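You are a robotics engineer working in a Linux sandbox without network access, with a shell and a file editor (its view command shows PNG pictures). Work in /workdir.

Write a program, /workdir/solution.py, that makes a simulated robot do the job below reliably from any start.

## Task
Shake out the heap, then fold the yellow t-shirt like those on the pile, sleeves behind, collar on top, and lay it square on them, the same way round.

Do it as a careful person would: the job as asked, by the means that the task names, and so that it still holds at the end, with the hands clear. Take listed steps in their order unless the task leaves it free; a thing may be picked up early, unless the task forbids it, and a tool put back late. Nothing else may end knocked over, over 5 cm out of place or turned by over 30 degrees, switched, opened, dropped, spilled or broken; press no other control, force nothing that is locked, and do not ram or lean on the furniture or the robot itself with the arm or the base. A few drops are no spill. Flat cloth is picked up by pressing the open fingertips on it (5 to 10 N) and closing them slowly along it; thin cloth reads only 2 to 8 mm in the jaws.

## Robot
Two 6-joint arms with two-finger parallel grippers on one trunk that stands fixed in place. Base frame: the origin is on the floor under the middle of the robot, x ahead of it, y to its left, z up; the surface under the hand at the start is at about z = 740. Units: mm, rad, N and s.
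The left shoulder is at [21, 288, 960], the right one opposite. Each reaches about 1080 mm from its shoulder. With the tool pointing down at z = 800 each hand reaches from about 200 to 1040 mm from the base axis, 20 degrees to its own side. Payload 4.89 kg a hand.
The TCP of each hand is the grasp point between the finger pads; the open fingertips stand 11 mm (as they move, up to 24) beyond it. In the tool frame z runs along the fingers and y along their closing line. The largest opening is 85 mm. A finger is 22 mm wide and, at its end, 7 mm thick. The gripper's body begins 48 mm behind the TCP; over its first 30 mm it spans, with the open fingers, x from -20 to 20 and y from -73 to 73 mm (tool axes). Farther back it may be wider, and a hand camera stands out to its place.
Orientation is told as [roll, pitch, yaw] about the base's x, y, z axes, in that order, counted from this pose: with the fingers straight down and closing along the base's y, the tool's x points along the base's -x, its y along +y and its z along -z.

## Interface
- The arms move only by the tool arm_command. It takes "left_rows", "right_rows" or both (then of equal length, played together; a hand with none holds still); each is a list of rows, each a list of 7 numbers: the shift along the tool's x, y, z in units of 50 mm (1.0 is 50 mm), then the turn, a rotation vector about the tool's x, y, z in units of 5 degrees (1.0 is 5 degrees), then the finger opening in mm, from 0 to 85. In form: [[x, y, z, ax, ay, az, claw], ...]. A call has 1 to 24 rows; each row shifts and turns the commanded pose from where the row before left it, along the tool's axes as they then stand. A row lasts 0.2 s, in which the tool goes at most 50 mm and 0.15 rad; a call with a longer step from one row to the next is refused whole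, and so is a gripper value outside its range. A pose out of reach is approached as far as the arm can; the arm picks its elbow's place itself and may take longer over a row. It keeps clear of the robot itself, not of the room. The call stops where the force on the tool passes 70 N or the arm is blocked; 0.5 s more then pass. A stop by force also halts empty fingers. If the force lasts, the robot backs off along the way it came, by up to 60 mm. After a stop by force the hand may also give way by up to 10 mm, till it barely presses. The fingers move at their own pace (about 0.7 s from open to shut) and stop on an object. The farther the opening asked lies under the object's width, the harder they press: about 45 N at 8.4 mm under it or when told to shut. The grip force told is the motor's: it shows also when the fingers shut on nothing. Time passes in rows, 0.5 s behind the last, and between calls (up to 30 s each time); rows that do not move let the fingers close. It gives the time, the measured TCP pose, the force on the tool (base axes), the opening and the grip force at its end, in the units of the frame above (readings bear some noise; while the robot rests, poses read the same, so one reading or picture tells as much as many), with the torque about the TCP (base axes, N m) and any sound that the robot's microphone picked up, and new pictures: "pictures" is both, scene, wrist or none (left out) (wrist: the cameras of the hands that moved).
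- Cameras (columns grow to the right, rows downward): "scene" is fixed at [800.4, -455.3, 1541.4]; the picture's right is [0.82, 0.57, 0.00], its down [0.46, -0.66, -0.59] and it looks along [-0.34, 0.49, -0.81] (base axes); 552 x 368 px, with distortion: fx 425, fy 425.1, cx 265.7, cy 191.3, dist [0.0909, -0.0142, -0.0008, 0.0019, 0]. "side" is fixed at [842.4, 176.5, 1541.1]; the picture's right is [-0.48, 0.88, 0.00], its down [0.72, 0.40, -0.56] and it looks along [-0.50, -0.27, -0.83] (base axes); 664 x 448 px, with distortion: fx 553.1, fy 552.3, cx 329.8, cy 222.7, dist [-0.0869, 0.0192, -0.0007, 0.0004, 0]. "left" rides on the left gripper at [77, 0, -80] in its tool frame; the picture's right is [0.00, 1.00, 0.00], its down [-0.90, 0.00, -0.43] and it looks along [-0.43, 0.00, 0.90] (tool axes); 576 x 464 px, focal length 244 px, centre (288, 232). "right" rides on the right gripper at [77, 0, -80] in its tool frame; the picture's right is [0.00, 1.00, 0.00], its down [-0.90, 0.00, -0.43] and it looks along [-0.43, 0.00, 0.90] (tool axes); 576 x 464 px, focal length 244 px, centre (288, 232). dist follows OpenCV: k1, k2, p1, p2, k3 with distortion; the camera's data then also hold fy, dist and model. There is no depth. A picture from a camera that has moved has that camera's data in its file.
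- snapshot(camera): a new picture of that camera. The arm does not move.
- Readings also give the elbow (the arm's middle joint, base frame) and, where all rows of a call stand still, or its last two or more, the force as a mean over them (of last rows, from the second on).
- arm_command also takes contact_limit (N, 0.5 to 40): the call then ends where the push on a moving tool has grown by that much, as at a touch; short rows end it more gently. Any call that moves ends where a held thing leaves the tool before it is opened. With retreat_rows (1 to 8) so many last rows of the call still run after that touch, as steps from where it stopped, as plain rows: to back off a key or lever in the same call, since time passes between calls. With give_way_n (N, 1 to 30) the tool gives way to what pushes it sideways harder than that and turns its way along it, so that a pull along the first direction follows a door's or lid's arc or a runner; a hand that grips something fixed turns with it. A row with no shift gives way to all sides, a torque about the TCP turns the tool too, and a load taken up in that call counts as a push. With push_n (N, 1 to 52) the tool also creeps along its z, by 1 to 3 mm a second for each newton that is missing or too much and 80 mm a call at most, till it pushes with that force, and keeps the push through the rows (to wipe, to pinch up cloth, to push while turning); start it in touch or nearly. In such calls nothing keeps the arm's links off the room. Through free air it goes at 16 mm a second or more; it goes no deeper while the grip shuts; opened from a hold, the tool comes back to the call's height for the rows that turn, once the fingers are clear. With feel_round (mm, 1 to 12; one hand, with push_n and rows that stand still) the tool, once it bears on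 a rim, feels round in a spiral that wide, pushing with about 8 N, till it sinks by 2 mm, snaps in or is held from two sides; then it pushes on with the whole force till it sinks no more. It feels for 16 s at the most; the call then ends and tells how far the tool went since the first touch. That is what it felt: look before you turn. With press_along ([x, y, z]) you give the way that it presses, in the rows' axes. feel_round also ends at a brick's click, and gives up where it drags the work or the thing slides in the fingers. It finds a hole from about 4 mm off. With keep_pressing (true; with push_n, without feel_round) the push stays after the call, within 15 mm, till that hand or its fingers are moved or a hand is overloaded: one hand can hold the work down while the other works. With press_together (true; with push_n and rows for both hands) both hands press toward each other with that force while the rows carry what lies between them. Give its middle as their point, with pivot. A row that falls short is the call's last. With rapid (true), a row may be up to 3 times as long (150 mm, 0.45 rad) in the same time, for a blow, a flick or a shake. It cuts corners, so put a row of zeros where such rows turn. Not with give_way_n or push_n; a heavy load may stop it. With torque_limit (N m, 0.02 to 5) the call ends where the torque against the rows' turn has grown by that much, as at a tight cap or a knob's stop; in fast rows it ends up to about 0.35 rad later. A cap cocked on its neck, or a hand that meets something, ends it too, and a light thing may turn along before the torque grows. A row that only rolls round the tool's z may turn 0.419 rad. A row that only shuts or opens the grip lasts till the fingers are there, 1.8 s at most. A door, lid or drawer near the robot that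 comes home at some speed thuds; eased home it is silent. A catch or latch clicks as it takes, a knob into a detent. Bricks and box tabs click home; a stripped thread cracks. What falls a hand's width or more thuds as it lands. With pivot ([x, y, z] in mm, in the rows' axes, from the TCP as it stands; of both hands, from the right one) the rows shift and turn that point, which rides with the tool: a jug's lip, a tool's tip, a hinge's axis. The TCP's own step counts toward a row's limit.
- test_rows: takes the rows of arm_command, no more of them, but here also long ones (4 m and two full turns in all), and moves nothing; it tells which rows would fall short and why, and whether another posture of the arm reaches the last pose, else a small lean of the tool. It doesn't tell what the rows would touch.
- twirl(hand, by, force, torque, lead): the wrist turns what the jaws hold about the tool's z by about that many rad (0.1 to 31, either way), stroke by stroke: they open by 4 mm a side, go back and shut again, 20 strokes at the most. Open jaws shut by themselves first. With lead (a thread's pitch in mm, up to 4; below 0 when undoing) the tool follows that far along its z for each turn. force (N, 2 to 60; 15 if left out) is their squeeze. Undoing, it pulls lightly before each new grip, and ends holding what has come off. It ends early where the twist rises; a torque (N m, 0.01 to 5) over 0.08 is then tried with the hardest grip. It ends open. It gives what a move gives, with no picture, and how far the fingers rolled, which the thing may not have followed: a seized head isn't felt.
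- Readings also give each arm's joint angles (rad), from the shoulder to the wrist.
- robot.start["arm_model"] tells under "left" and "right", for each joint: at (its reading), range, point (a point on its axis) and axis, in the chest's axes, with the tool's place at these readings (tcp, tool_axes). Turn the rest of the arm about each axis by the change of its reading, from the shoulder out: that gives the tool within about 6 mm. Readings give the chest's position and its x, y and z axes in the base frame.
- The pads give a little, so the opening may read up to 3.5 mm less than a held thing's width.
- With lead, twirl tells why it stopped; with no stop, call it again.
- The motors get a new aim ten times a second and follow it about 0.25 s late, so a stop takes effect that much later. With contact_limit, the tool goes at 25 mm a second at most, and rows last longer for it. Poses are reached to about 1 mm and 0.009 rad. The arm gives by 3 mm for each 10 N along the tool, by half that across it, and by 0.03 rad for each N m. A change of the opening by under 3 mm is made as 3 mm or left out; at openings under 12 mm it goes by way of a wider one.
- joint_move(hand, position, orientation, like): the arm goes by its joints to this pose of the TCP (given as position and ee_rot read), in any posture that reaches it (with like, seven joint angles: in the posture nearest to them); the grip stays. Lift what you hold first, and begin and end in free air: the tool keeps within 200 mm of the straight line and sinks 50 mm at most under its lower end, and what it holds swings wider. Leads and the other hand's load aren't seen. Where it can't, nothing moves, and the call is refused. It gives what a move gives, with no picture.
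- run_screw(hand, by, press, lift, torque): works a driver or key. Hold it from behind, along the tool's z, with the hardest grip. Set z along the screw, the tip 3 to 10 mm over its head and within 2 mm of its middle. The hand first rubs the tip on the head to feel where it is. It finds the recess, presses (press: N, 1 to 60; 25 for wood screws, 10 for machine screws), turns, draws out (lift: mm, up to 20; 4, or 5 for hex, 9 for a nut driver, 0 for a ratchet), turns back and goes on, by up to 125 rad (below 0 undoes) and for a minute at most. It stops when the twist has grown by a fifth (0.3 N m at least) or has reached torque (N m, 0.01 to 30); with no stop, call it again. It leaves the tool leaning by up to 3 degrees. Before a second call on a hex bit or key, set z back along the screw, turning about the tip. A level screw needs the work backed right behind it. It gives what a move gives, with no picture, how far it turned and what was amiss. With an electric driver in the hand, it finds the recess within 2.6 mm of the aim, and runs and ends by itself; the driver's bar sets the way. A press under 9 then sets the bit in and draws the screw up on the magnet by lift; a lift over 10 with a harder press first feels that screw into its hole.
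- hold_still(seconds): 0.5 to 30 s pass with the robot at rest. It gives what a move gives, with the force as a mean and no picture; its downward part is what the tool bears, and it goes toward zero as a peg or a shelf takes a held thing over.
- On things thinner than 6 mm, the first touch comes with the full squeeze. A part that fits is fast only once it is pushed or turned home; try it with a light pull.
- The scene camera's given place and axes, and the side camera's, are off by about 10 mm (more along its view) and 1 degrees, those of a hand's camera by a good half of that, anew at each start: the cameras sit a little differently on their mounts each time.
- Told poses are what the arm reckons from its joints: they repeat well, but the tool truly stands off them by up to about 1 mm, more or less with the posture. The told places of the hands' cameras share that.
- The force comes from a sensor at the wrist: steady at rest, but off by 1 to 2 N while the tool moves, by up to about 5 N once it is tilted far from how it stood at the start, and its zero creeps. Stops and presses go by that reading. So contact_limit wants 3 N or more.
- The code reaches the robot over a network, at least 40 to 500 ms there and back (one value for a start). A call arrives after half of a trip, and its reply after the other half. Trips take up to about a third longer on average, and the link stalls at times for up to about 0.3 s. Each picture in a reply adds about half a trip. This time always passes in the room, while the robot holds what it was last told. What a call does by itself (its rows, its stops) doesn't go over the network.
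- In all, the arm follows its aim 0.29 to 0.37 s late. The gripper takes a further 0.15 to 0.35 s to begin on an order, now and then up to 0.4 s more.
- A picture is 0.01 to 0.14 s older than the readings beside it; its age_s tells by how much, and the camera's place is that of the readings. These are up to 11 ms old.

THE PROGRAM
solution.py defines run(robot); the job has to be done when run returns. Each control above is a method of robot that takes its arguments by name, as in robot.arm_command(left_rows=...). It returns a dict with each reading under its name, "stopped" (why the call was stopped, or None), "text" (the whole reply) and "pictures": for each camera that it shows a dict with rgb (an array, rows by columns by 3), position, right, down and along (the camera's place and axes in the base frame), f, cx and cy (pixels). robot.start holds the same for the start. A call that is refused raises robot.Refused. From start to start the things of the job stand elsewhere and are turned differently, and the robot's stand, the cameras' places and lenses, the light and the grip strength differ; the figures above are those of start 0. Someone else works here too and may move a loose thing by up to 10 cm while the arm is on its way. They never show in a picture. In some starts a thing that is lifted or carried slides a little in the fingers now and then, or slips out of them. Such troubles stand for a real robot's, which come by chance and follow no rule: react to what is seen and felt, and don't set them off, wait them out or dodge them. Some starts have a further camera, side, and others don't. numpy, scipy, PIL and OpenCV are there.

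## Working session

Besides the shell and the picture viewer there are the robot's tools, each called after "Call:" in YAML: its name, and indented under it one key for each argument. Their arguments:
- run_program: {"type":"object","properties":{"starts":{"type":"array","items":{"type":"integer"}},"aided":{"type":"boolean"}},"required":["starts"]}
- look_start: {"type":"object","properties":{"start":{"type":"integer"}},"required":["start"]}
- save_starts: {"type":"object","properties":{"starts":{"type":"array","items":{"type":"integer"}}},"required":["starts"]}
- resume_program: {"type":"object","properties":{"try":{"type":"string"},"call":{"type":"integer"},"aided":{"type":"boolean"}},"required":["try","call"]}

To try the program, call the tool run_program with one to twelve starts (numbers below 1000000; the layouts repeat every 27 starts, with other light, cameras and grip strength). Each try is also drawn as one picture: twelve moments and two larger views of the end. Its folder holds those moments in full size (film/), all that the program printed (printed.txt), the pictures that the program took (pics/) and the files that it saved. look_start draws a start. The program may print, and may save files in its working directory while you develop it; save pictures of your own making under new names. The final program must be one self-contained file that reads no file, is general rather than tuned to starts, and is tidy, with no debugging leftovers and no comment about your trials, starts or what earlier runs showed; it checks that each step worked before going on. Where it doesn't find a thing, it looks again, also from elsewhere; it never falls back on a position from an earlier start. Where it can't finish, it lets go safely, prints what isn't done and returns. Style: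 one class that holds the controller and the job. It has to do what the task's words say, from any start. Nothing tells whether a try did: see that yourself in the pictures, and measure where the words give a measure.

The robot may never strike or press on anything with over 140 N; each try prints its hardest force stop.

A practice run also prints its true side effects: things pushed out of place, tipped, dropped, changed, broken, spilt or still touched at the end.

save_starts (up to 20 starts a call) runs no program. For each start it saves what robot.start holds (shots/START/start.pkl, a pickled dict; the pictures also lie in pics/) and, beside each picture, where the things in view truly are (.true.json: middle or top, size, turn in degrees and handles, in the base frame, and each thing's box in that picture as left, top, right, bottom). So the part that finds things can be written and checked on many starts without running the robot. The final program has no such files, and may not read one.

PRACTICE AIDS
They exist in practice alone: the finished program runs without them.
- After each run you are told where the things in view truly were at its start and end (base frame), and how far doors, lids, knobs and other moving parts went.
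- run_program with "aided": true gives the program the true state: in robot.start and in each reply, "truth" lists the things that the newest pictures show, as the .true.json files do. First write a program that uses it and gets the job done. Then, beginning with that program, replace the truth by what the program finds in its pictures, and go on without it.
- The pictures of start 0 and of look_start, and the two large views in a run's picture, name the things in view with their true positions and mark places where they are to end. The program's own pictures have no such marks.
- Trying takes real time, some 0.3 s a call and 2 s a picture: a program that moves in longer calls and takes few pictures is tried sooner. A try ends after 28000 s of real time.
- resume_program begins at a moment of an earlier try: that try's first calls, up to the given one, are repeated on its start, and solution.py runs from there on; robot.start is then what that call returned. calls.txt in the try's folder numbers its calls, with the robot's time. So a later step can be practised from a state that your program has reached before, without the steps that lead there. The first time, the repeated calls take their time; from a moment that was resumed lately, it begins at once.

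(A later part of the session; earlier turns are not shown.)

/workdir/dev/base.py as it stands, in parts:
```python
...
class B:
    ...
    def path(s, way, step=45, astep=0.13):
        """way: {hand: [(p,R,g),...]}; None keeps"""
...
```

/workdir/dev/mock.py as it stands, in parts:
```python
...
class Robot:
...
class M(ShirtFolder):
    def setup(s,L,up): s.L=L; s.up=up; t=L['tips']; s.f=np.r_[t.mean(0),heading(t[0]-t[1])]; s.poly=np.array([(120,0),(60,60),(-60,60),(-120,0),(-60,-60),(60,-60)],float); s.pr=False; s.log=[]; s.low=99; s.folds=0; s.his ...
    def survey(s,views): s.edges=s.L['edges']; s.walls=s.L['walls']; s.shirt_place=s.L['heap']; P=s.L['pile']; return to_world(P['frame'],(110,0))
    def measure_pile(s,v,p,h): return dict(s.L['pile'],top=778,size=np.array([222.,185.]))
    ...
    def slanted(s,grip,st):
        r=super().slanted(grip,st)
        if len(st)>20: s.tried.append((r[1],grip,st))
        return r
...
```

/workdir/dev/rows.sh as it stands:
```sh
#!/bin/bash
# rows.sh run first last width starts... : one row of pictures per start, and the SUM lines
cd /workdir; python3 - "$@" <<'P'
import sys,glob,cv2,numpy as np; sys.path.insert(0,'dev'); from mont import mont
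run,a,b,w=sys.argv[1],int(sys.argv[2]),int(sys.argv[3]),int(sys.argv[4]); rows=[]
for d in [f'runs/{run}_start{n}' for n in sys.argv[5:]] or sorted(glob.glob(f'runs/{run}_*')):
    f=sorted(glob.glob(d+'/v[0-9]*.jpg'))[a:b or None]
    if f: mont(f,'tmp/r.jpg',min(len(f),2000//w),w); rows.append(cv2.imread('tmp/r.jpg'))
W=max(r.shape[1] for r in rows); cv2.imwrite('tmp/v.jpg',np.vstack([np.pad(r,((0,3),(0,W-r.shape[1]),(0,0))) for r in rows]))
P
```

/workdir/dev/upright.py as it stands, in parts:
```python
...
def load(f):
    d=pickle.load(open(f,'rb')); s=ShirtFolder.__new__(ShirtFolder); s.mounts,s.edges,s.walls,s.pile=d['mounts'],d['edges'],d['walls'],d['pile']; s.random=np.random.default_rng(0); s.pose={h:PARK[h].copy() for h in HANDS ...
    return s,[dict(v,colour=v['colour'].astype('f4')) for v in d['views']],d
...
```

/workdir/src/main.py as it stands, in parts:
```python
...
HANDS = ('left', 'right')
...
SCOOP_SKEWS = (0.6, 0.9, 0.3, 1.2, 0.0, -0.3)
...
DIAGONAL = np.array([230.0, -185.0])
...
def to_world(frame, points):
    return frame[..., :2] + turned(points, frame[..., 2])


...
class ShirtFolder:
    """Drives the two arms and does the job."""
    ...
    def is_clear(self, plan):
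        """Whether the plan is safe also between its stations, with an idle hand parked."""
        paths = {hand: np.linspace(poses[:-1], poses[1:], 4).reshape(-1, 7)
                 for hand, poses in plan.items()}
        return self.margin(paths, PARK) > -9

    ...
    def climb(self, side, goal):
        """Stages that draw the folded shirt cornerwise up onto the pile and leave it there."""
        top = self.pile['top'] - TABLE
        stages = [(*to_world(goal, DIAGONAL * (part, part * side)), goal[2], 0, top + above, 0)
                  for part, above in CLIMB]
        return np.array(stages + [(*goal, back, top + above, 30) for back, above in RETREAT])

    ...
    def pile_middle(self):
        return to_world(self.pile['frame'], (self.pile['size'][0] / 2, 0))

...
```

View /workdir/tmp/v.jpg

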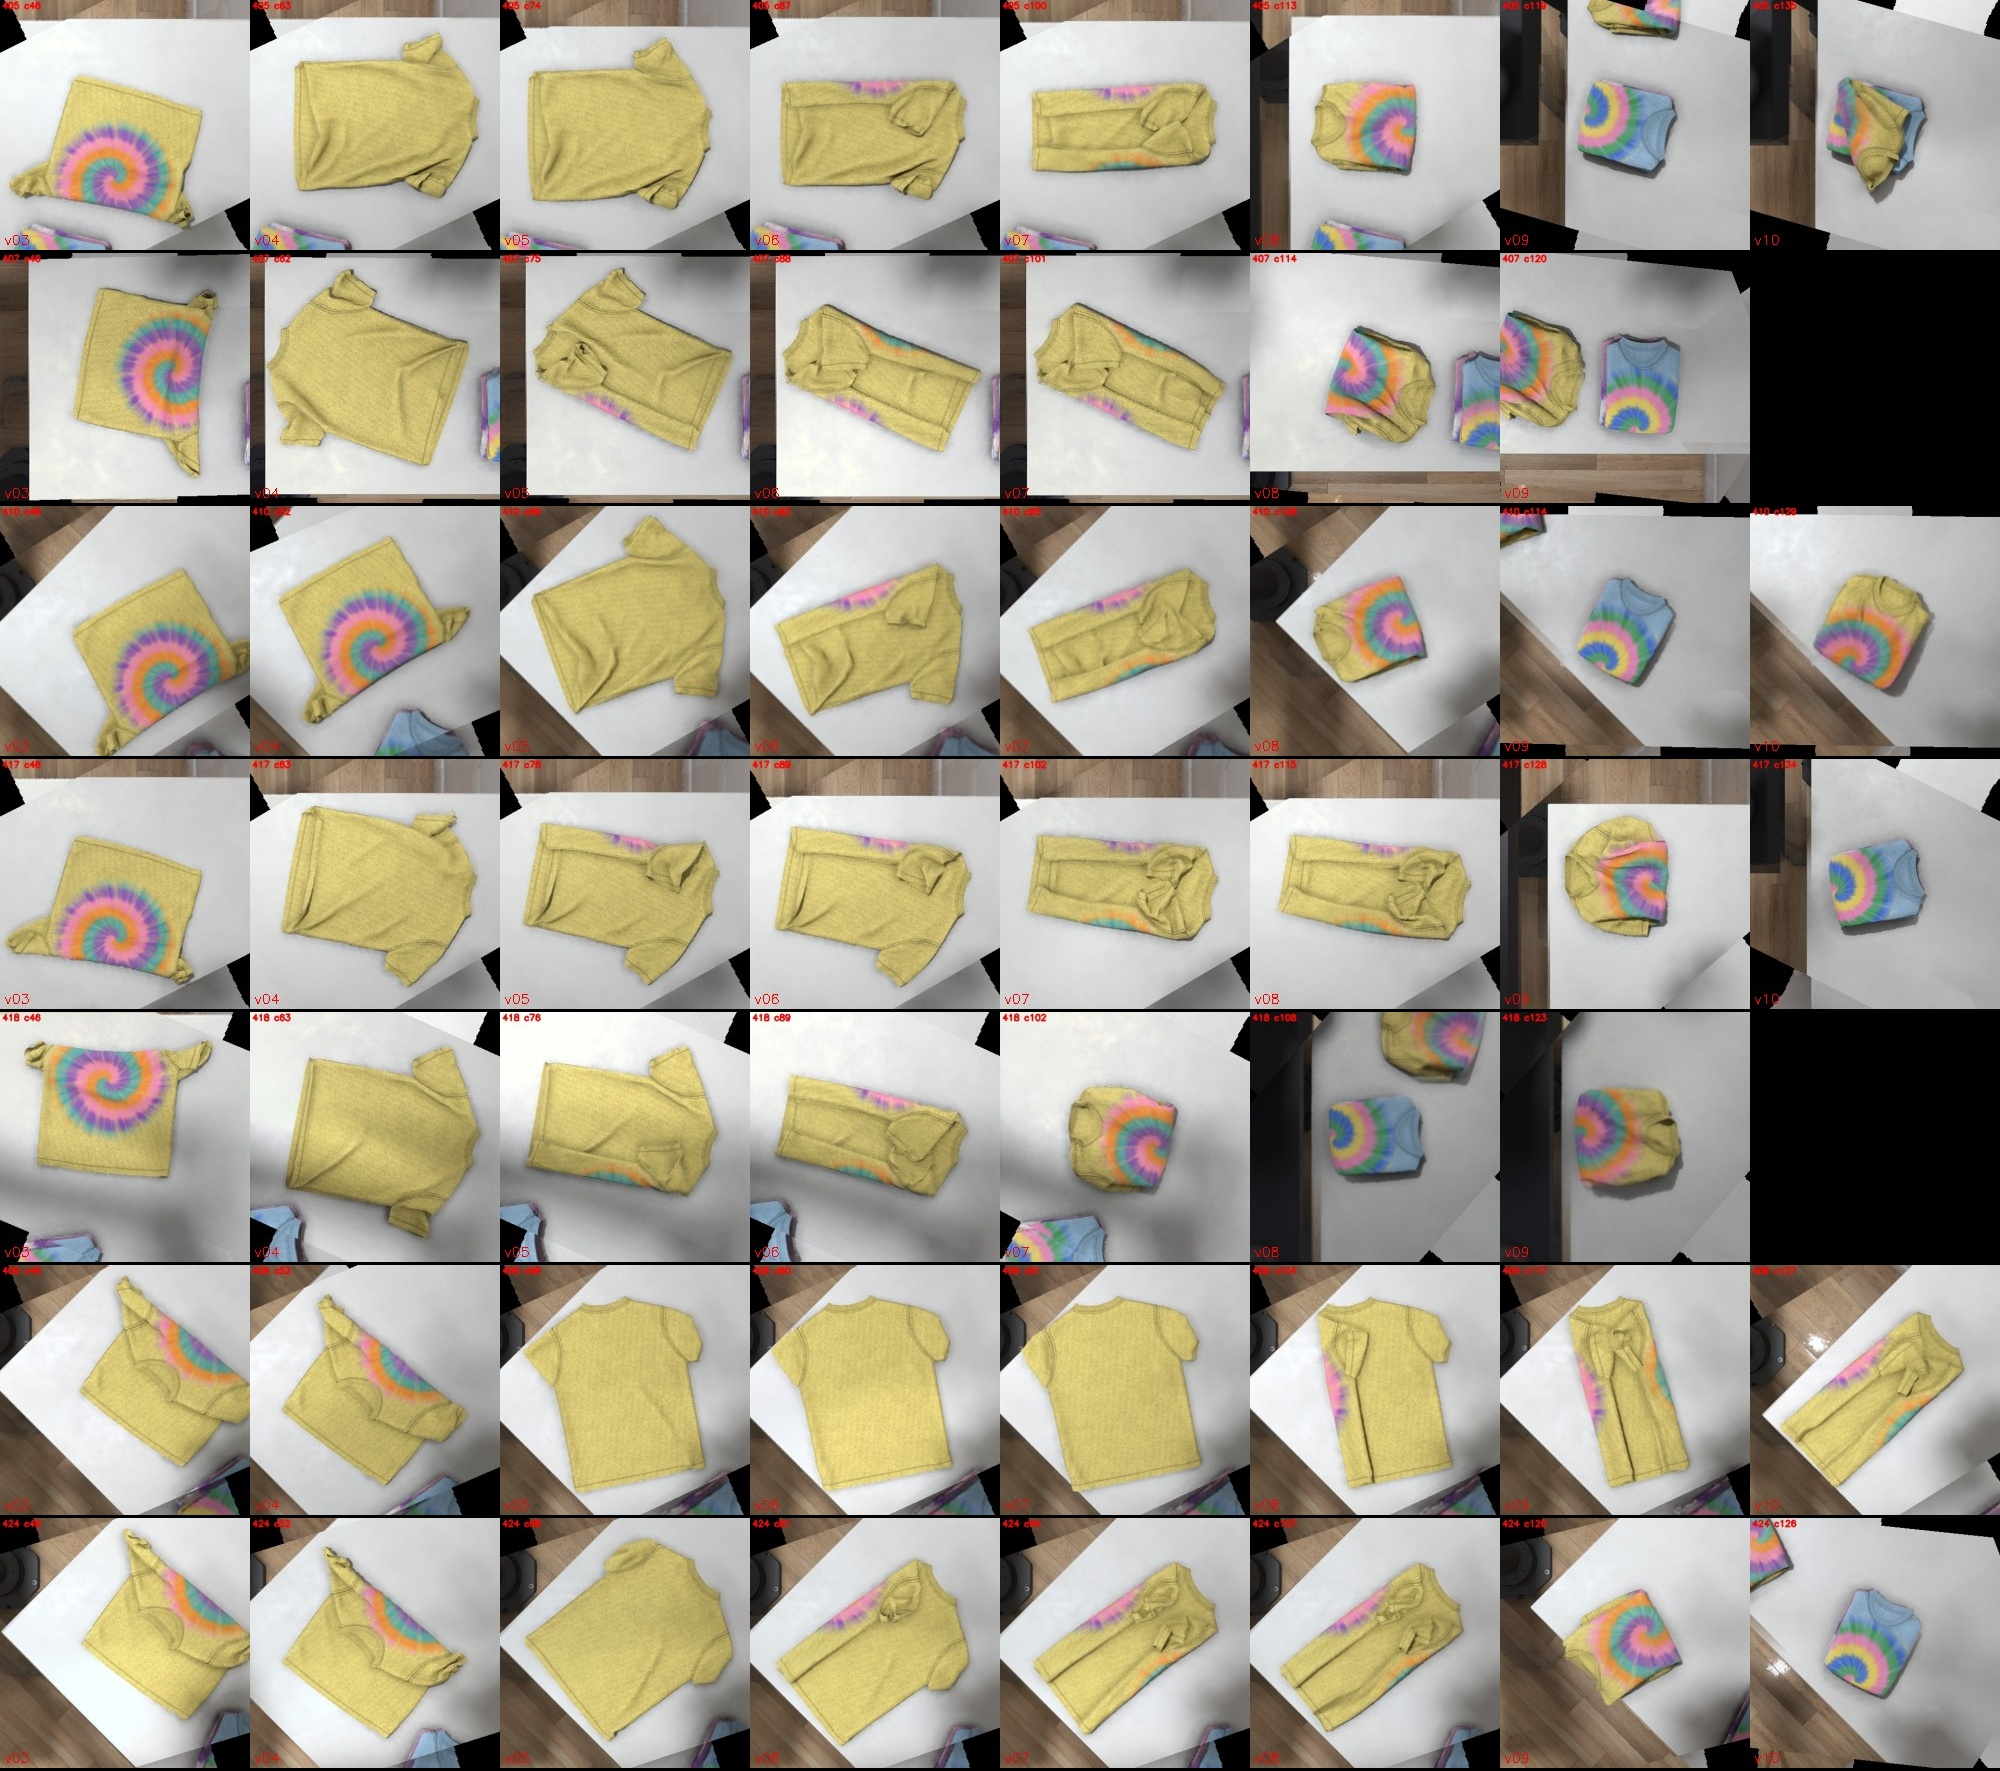

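```bash
cd /workdir; grep -h "left the tool" runs/0[1-4]*/log.txt | wc -l;  grep -c "left the tool" runs/0[1-4]*/log.txt | grep -v ":0"; cat > tmp/g.py <<'E'
import sys; sys.path[:0]=['/workdir/dev']
from mock import *
LS=pickle.load(open('/workdir/dev/layouts.pkl','rb'))
for n in LS:
    r=Robot(n); s=M(r); s.setup(LS[n],True); s.survey(None); s.pile=s.measure_pile(0,0,0)
    out={}
    for grip in itertools.product(HANDS,(1,-1),SCOOP_SKEWS,(1,-1)):
        c,p=ShirtFolder.slanted(s,grip,s.climb(grip[1],s.pile['frame']))
        if c<np.inf and s.is_clear({grip[0]:p}): out.setdefault(grip[:2],[]).append((round(c,1),grip[2],grip[3]))
    m=s.pile_middle(); print(n,m.round(),round(np.degrees(s.pile['frame'][2])),'heap',LS[n]['heap'].round())
    for k,v in out.items(): print('    ',k,to_world(s.pile['frame'],DIAGONAL*(1.08,1.08*k[1])+(111,0)).round(),[tuple(map(float,x)) for x in sorted(v)[:5]])
E
OMP_NUM_THREADS=1 python3 tmp/g.py
```

```text
2
runs/010_start325/log.txt:1
runs/010_start337/log.txt:1
0 [ 398. -513.] 345 heap [657. -54.]
     ('right', 1) [ 586. -771.] [(0.9, 1.2, 1.0), (6.8, 0.9, 1.0), (15.9, 0.6, -1.0), (15.9, 0.6, 1.0)]
     ('right', -1) [ 689. -385.] [(7.6, 1.2, -1.0)]
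1 [ 482. -576.] 355 heap [622. -34.]
     ('right', 1) [ 714. -795.] [(1.5, 1.2, 1.0), (1.6, 1.2, -1.0), (5.4, 0.9, -1.0), (5.4, 0.9, 1.0), (7.8, -0.3, -1.0)]
     ('right', -1) [ 746. -397.] [(0.1, 1.2, -1.0), (1.4, 0.9, -1.0), (3.4, 0.6, -1.0), (5.1, 0.3, -1.0)]
2 [974. 320.] 90 heap [552. 485.]
     ('left', 1) [1174.  568.] [(0.0, 1.2, -1.0), (0.0, 1.2, 1.0), (0.3, 0.9, -1.0), (0.3, 0.9, 1.0), (1.9, 0.6, -1.0)]
     ('left', -1) [774. 568.] [(7.4, -0.3, -1.0), (8.4, -0.3, 1.0)]
3 [ 559. -547.] 345 heap [790.   9.]
     ('right', 1) [ 748. -803.] [(0.0, 0.9, -1.0), (0.0, 0.9, 1.0), (0.0, 1.2, 1.0), (0.2, 0.6, -1.0), (0.2, 0.6, 1.0)]
     ('right', -1) [ 850. -417.] [(0.0, 1.2, -1.0), (0.2, 0.9, -1.0), (1.2, 0.6, -1.0), (2.6, 0.3, -1.0), (2.6, 0.3, 1.0)]
4 [ 965. -431.] 34 heap [704.  14.]
     ('right', -1) [1059. -126.] [(0.0, -0.3, -1.0), (0.0, -0.3, 1.0), (0.0, 0.0, -1.0), (0.0, 0.0, 1.0), (0.0, 0.3, -1.0)]
5 [ 857. -426.] 61 heap [645.  -2.]
     ('right', 1) [1152. -304.] [(0.0, 0.3, -1.0), (0.0, 0.6, -1.0), (0.0, 0.6, 1.0), (0.0, 0.9, -1.0), (0.0, 0.9, 1.0)]
     ('right', -1) [ 801. -112.] [(0.0, -0.3, -1.0), (0.0, 0.0, -1.0), (0.0, 0.3, -1.0), (0.1, -0.3, 1.0), (0.2, 0.6, -1.0)]
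6 [ 932. -480.] 42 heap [767.  39.]
     ('right', 1) [1250. -462.] [(0.4, 0.6, -1.0), (0.4, 0.6, 1.0), (0.5, 0.9, -1.0), (0.5, 0.9, 1.0), (1.1, 0.3, -1.0)]
     ('right', -1) [ 983. -165.] [(0.0, -0.3, -1.0), (0.0, -0.3, 1.0), (0.0, 0.0, -1.0), (0.0, 0.3, -1.0), (0.0, 0.6, -1.0)]
7 [ 470. -422.] 8 heap [692.  34.]
     ('right', 1) [ 744. -585.] [(0.9, 1.2, 1.0), (5.7, 0.9, 1.0), (5.9, 0.9, -1.0), (10.8, 0.6, -1.0), (10.8, 0.6, 1.0)]
     ('right', -1) [ 689. -190.] [(0.0, 1.2, -1.0), (0.3, 0.9, -1.0), (2.5, 0.6, -1.0), (7.5, 0.3, -1.0), (11.6, 0.0, -1.0)]
8 [ 811. -360.] 78 heap [685. 110.]
     ('right', 1) [1059. -159.] [(0.0, 0.0, -1.0), (0.0, 0.3, -1.0), (0.0, 0.6, -1.0), (0.0, 0.6, 1.0), (0.0, 0.9, -1.0)]
     ('right', -1) [668. -76.] [(0.0, -0.3, -1.0), (0.0, 0.0, -1.0), (0.0, 0.3, -1.0), (0.6, 0.6, -1.0), (0.6, 0.6, 1.0)]
9 [949. 302.] 98 heap [478. 490.]
     ('left', 1) [1113.  575.] [(0.0, 0.9, -1.0), (0.0, 0.9, 1.0), (0.0, 1.2, -1.0), (0.0, 1.2, 1.0), (0.3, 0.6, -1.0)]
     ('left', -1) [717. 520.] [(8.9, -0.3, -1.0)]
10 [ 917. -404.] 43 heap [706.  52.]
     ('right', 1) [1235. -383.] [(0.1, 0.6, -1.0), (0.1, 0.6, 1.0), (0.1, 0.9, -1.0), (0.1, 0.9, 1.0), (0.3, 0.3, -1.0)]
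     ('right', -1) [965. -89.] [(0.0, -0.3, -1.0), (0.0, -0.3, 1.0), (0.0, 0.0, -1.0), (0.0, 0.0, 1.0), (0.0, 0.3, -1.0)]
11 [ 868. -432.] 49 heap [636.  46.]
     ('right', 1) [1182. -375.] [(0.0, 0.3, -1.0), (0.0, 0.3, 1.0), (0.0, 0.6, -1.0), (0.0, 0.6, 1.0), (0.0, 0.9, -1.0)]
     ('right', -1) [ 880. -114.] [(0.0, -0.3, -1.0), (0.0, -0.3, 1.0), (0.0, 0.0, -1.0), (0.0, 0.3, -1.0), (0.0, 0.6, -1.0)]
12 [ 414. -598.] 10 heap [578. -66.]
     ('right', -1) [ 622. -356.] [(0.0, 1.2, -1.0), (1.5, 0.9, -1.0), (5.4, 0.6, -1.0), (9.2, 0.3, -1.0)]
13 [341. -93.] 5 heap [530. 400.]
     ('left', 1) [ 605. -272.] [(2.2, 1.2, -1.0), (2.4, 1.2, 1.0), (4.8, 0.9, -1.0), (4.8, 0.9, 1.0)]
     ('right', 1) [ 605. -272.] [(3.3, 0.9, 1.0)]
14 [ 890. -435.] 28 heap [716.  28.]
     ('right', 1) [1203. -494.] [(0.0, 0.0, -1.0), (0.0, 0.0, 1.0), (0.0, 0.3, -1.0), (0.0, 0.3, 1.0), (0.0, 0.6, -1.0)]
     ('right', -1) [1015. -141.] [(0.0, -0.3, -1.0), (0.0, -0.3, 1.0), (0.0, 0.0, -1.0), (0.0, 0.0, 1.0), (0.0, 0.3, -1.0)]
15 [ 951. -499.] 24 heap [700.  78.]
     ('right', -1) [1095. -214.] [(0.0, -0.3, -1.0), (0.0, -0.3, 1.0), (0.0, 0.0, -1.0), (0.0, 0.0, 1.0), (0.0, 0.3, -1.0)]
16 [ 956. -450.] 45 heap [760. 104.]
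     ('right', -1) [ 990. -133.] [(0.0, -0.3, -1.0), (0.0, -0.3, 1.0), (0.0, 0.0, -1.0), (0.0, 0.3, -1.0), (0.1, 0.0, 1.0)]
17 [ 938. -374.] 52 heap [772. 179.]
     ('right', 1) [1249. -303.] [(0.7, 0.6, -1.0), (0.7, 0.6, 1.0), (0.7, 0.9, -1.0), (0.7, 0.9, 1.0)]
     ('right', -1) [935. -56.] [(0.0, -0.3, -1.0), (0.0, -0.3, 1.0), (0.0, 0.0, -1.0), (0.0, 0.3, -1.0), (0.2, 0.0, 1.0)]
18 [900. 320.] 90 heap [482. 475.]
     ('left', 1) [1100.  568.] [(0.0, 0.6, -1.0), (0.0, 0.6, 1.0), (0.0, 0.9, -1.0), (0.0, 0.9, 1.0), (0.0, 1.2, -1.0)]
     ('left', -1) [700. 568.] [(0.7, -0.3, -1.0), (4.2, 0.0, -1.0), (6.2, -0.3, 1.0), (10.1, 0.3, -1.0), (10.1, 0.3, 1.0)]
19 [ 961. -511.] 64 heap [810. -85.]
     ('right', -1) [ 890. -200.] [(0.0, -0.3, -1.0), (0.5, 0.0, -1.0), (0.6, -0.3, 1.0), (4.1, 0.3, -1.0), (11.8, 0.6, -1.0)]
20 [ 956. -492.] 42 heap [757.  47.]
     ('right', -1) [1008. -177.] [(0.0, -0.3, -1.0), (0.0, -0.3, 1.0), (0.0, 0.0, -1.0), (0.0, 0.0, 1.0), (0.0, 0.3, -1.0)]
21 [941. 301.] 106 heap [510. 440.]
     ('left', 1) [1063.  596.] [(0.0, 0.9, -1.0), (0.0, 0.9, 1.0), (0.0, 1.2, -1.0), (0.0, 1.2, 1.0), (0.2, 0.6, -1.0)]
22 [ 881. -419.] 23 heap [645.   5.]
     ('right', 1) [1189. -503.] [(0.0, 0.0, -1.0), (0.0, 0.0, 1.0), (0.0, 0.3, -1.0), (0.0, 0.3, 1.0), (0.0, 0.6, -1.0)]
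     ('right', -1) [1029. -137.] [(0.0, -0.3, -1.0), (0.0, -0.3, 1.0), (0.0, 0.0, -1.0), (0.0, 0.0, 1.0), (0.0, 0.3, -1.0)]
23 [ 892. -450.] 30 heap [674.  -8.]
     ('right', 1) [1206. -500.] [(0.0, 0.0, -1.0), (0.0, 0.0, 1.0), (0.0, 0.3, -1.0), (0.0, 0.3, 1.0), (0.0, 0.6, -1.0)]
     ('right', -1) [1008. -153.] [(0.0, -0.3, -1.0), (0.0, -0.3, 1.0), (0.0, 0.0, -1.0), (0.0, 0.0, 1.0), (0.0, 0.3, -1.0)]
24 [ 534. -554.] 356 heap [755. -80.]
     ('right', 1) [ 769. -770.] [(0.0, 1.2, 1.0), (0.1, 1.2, -1.0), (1.2, 0.9, -1.0), (1.2, 0.9, 1.0), (4.4, 0.6, -1.0)]
     ('right', -1) [ 795. -371.] [(0.0, 1.2, -1.0), (0.1, 0.9, -1.0), (0.8, 0.6, -1.0), (1.9, 0.3, -1.0), (2.9, 0.3, 1.0)]
25 [ 910. -476.] 43 heap [707. 106.]
     ('right', 1) [1228. -455.] [(0.0, 0.6, -1.0), (0.0, 0.6, 1.0), (0.0, 0.9, -1.0), (0.0, 0.9, 1.0), (0.3, 0.3, -1.0)]
     ('right', -1) [ 958. -161.] [(0.0, -0.3, -1.0), (0.0, -0.3, 1.0), (0.0, 0.0, -1.0), (0.0, 0.3, -1.0), (0.0, 0.6, -1.0)]
26 [ 587. -581.] 15 heap [830. -10.]
     ('right', 1) [ 877. -712.] [(0.1, -0.3, -1.0), (0.5, 1.2, -1.0), (0.5, 1.2, 1.0), (1.6, 0.0, -1.0), (1.7, 0.0, 1.0)]
     ('right', -1) [ 777. -325.] [(0.0, 0.3, -1.0), (0.0, 0.6, -1.0), (0.0, 0.9, -1.0), (0.0, 1.2, -1.0), (0.1, -0.3, -1.0)]
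```

```bash
cd /workdir; for d in runs/040_*; do echo $d; grep -B4 "< pinch False" $d/log.txt | grep push_n; done; cat runs/040_start409/printed.txt | tail -20; sed -n '/fold_sides/,/fold_top/p' runs/040_start409/log.txt | cut -c1-170 | head -50
```

```text
runs/040_start405
#66 t=150 real=20 n=4 l [386, -38, 766] g=0.0 F=7 r [383, -314, 767] g=2.0 F=7 push_n 
runs/040_start407
runs/040_start409
#72 t=160 real=23 n=4 l [515, -26, 768] g=4.0 F=7 r [616, -348, 766] g=0.0 F=7 push_n 
#83 t=183 real=23 n=4 l [507, -26, 768] g=3.6 F=7 r [607, -346, 765] g=0.0 F=7 push_n 
runs/040_start410
runs/040_start412
runs/040_start415
#98 t=232 real=46 n=4 l [529, 74, 768] g=2.9 F=8 r [682, 123, 769] g=0.0 F=7 push_n 
runs/040_start417
runs/040_start418
runs/040_start423
runs/040_start424
runs/040_start426
#123 t=261 real=38 n=4 l [417, 504, 769] g=0.0 F=7 r [379, 355, 768] g=2.0 F=8 push_n 
#134 t=289 real=56 n=4 l [411, 504, 768] g=0.0 F=7 r [390, 357, 768] g=4.5 F=7 push_n 
#145 t=316 real=32 n=4 l [402, 504, 768] g=0.0 F=7 r [387, 357, 768] g=4.8 F=7 push_n 
runs/040_start427
> fold_sides (after call 69)
> fold (after call 69)
> pinch (after call 69)
#70 t=156 real=4 n=12 l [513, -25, 904] g=36.0 F=1 r [615, -348, 905] g=36.0 F=1 rapid 
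#71 t=158 real=6 n=5 l [514, -25, 770] g=36.0 F=1 r [615, -348, 770] g=36.0 F=1 
#72 t=160 real=23 n=4 l [515, -26, 768] g=4.0 F=7 r [616, -348, 766] g=0.0 F=7 push_n 
#73 t=162 real=28 n=1 l [515, -26, 768] g=35.5 F=1 r [616, -348, 766] g=36.0 F=1 
#74 t=164 real=10 n=4 l [515, -24, 903] g=35.5 F=1 r [614, -349, 902] g=36.0 F=0 
< pinch False
#75 t=168 real=4 n=12 l [432, 560, 1084] g=85.2 F=1 r [771, -172, 1132] g=85.2 F=0 rapid 
#78 t=173 real=3 n=12 l [430, 561, 1084] g=85.2 F=1 r [724, -62, 1133] g=85.2 F=1 rapid 
   T [[935, -298, 746], [626, -359, 742], [529, -7, 741], [880, 23, 741], [692, 87, 742]] box [[626, -359], [935, -298], [901, 60], [502, -22]] 762.0 0.96
   fit 3 [ 780.7 -331.6  100.7] 1.0 3.3
> fold (after call 80)
> pinch (after call 80)
#81 t=179 real=4 n=12 l [506, -26, 903] g=36.4 F=1 r [606, -346, 902] g=35.5 F=1 rapid 
#82 t=181 real=4 n=5 l [507, -26, 768] g=36.4 F=0 r [606, -346, 768] g=35.5 F=1 
#83 t=183 real=23 n=4 l [507, -26, 768] g=3.6 F=7 r [607, -346, 765] g=0.0 F=7 push_n 
#84 t=186 real=27 n=1 l [507, -26, 769] g=36.4 F=1 r [607, -346, 766] g=36.0 F=1 
#85 t=188 real=11 n=4 l [508, -26, 902] g=36.4 F=0 r [604, -347, 903] g=36.0 F=0 
< pinch False
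#86 t=191 real=4 n=12 l [431, 560, 1084] g=85.2 F=0 r [764, -171, 1133] g=84.8 F=1 rapid 
#89 t=196 real=4 n=12 l [430, 560, 1084] g=85.2 F=1 r [716, -63, 1134] g=84.8 F=0 rapid 
   T [[925, -296, 746], [615, -360, 742], [523, -8, 741], [868, 23, 741], [677, 86, 742]] box [[615, -360], [925, -296], [887, 62], [495, -23]] 762.0 0.96
   fit 3 [ 770.4 -332.4  101.3] 1.0 5.1
> fold (after call 91)
> pinch (after call 91)
#92 t=202 real=4 n=12 l [500, -27, 902] g=36.4 F=0 r [606, -347, 904] g=36.0 F=1 rapid 
#93 t=204 real=5 n=5 l [501, -26, 768] g=36.4 F=2 r [605, -346, 769] g=36.0 F=1 
#94 t=206 real=27 n=4 l [502, -27, 768] g=3.1 F=7 r [606, -346, 766] g=2.4 F=7 push_n 
< pinch True
> set_down (after call 94)
#95 t=209 real=33 n=10 l [696, 13, 782] g=3.1 F=1 r [721, -324, 776] g=2.4 F=1 
#96 t=211 real=16 n=1 l [696, 13, 782] g=22.1 F=1 r [721, -324, 776] g=22.1 F=0 
#97 t=213 real=13 n=4 l [731, 20, 779] g=22.1 F=1 r [756, -316, 772] g=22.3 F=1 
#98 t=215 real=5 n=4 l [731, 20, 912] g=22.1 F=1 r [756, -316, 906] g=22.3 F=1 
< set_down True
#99 t=218 real=4 n=12 l [430, 562, 1082] g=85.2 F=1 r [752, -171, 1131] g=85.2 F=1 rapid 
#102 t=223 real=3 n=12 l [430, 560, 1083] g=85.2 F=1 r [703, -64, 1135] g=85.2 F=1 rapid 
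   T [[914, -301, 746], [722, -339, 760], [674, 21, 757], [862, 19, 741], [669, 83, 742]] box [[664, -352], [914, -301], [879, 58], [592, 65]] 765.0 0.77
   fit 3 [ 760.1 -336.8  101.1] 1.1 4.8
> fold (after call 104)
> pinch (after call 104)
#105 t=230 real=4 n=12 l [882, 34, 905] g=35.5 F=2 r [907, -289, 904] g=36.0 F=0 rapid 
#106 t=233 real=13 n=5 l [881, 33, 770] g=35.5 F=0 r [907, -289, 769] g=36.0 F=1 
#107 t=235 real=38 n=4 l [882, 31, 769] g=2.9 F=8 r [908, -289, 766] g=2.4 F=7 push_n 
< pinch True
> set_down (after call 107)
#108 t=238 real=50 n=8 l [714, -4, 780] g=2.4 F=1 r [810, -308, 775] g=2.4 F=1 
#109 t=240 real=26 n=1 l [714, -4, 780] g=21.6 F=1 r [810, -308, 775] g=22.3 F=1 
```

```bash
cd /workdir; dev/rows.sh 040 -7 0 280 412 415 423 426 427 409 424
```

```text
(no output)
```

View /workdir/tmp/v.jpg

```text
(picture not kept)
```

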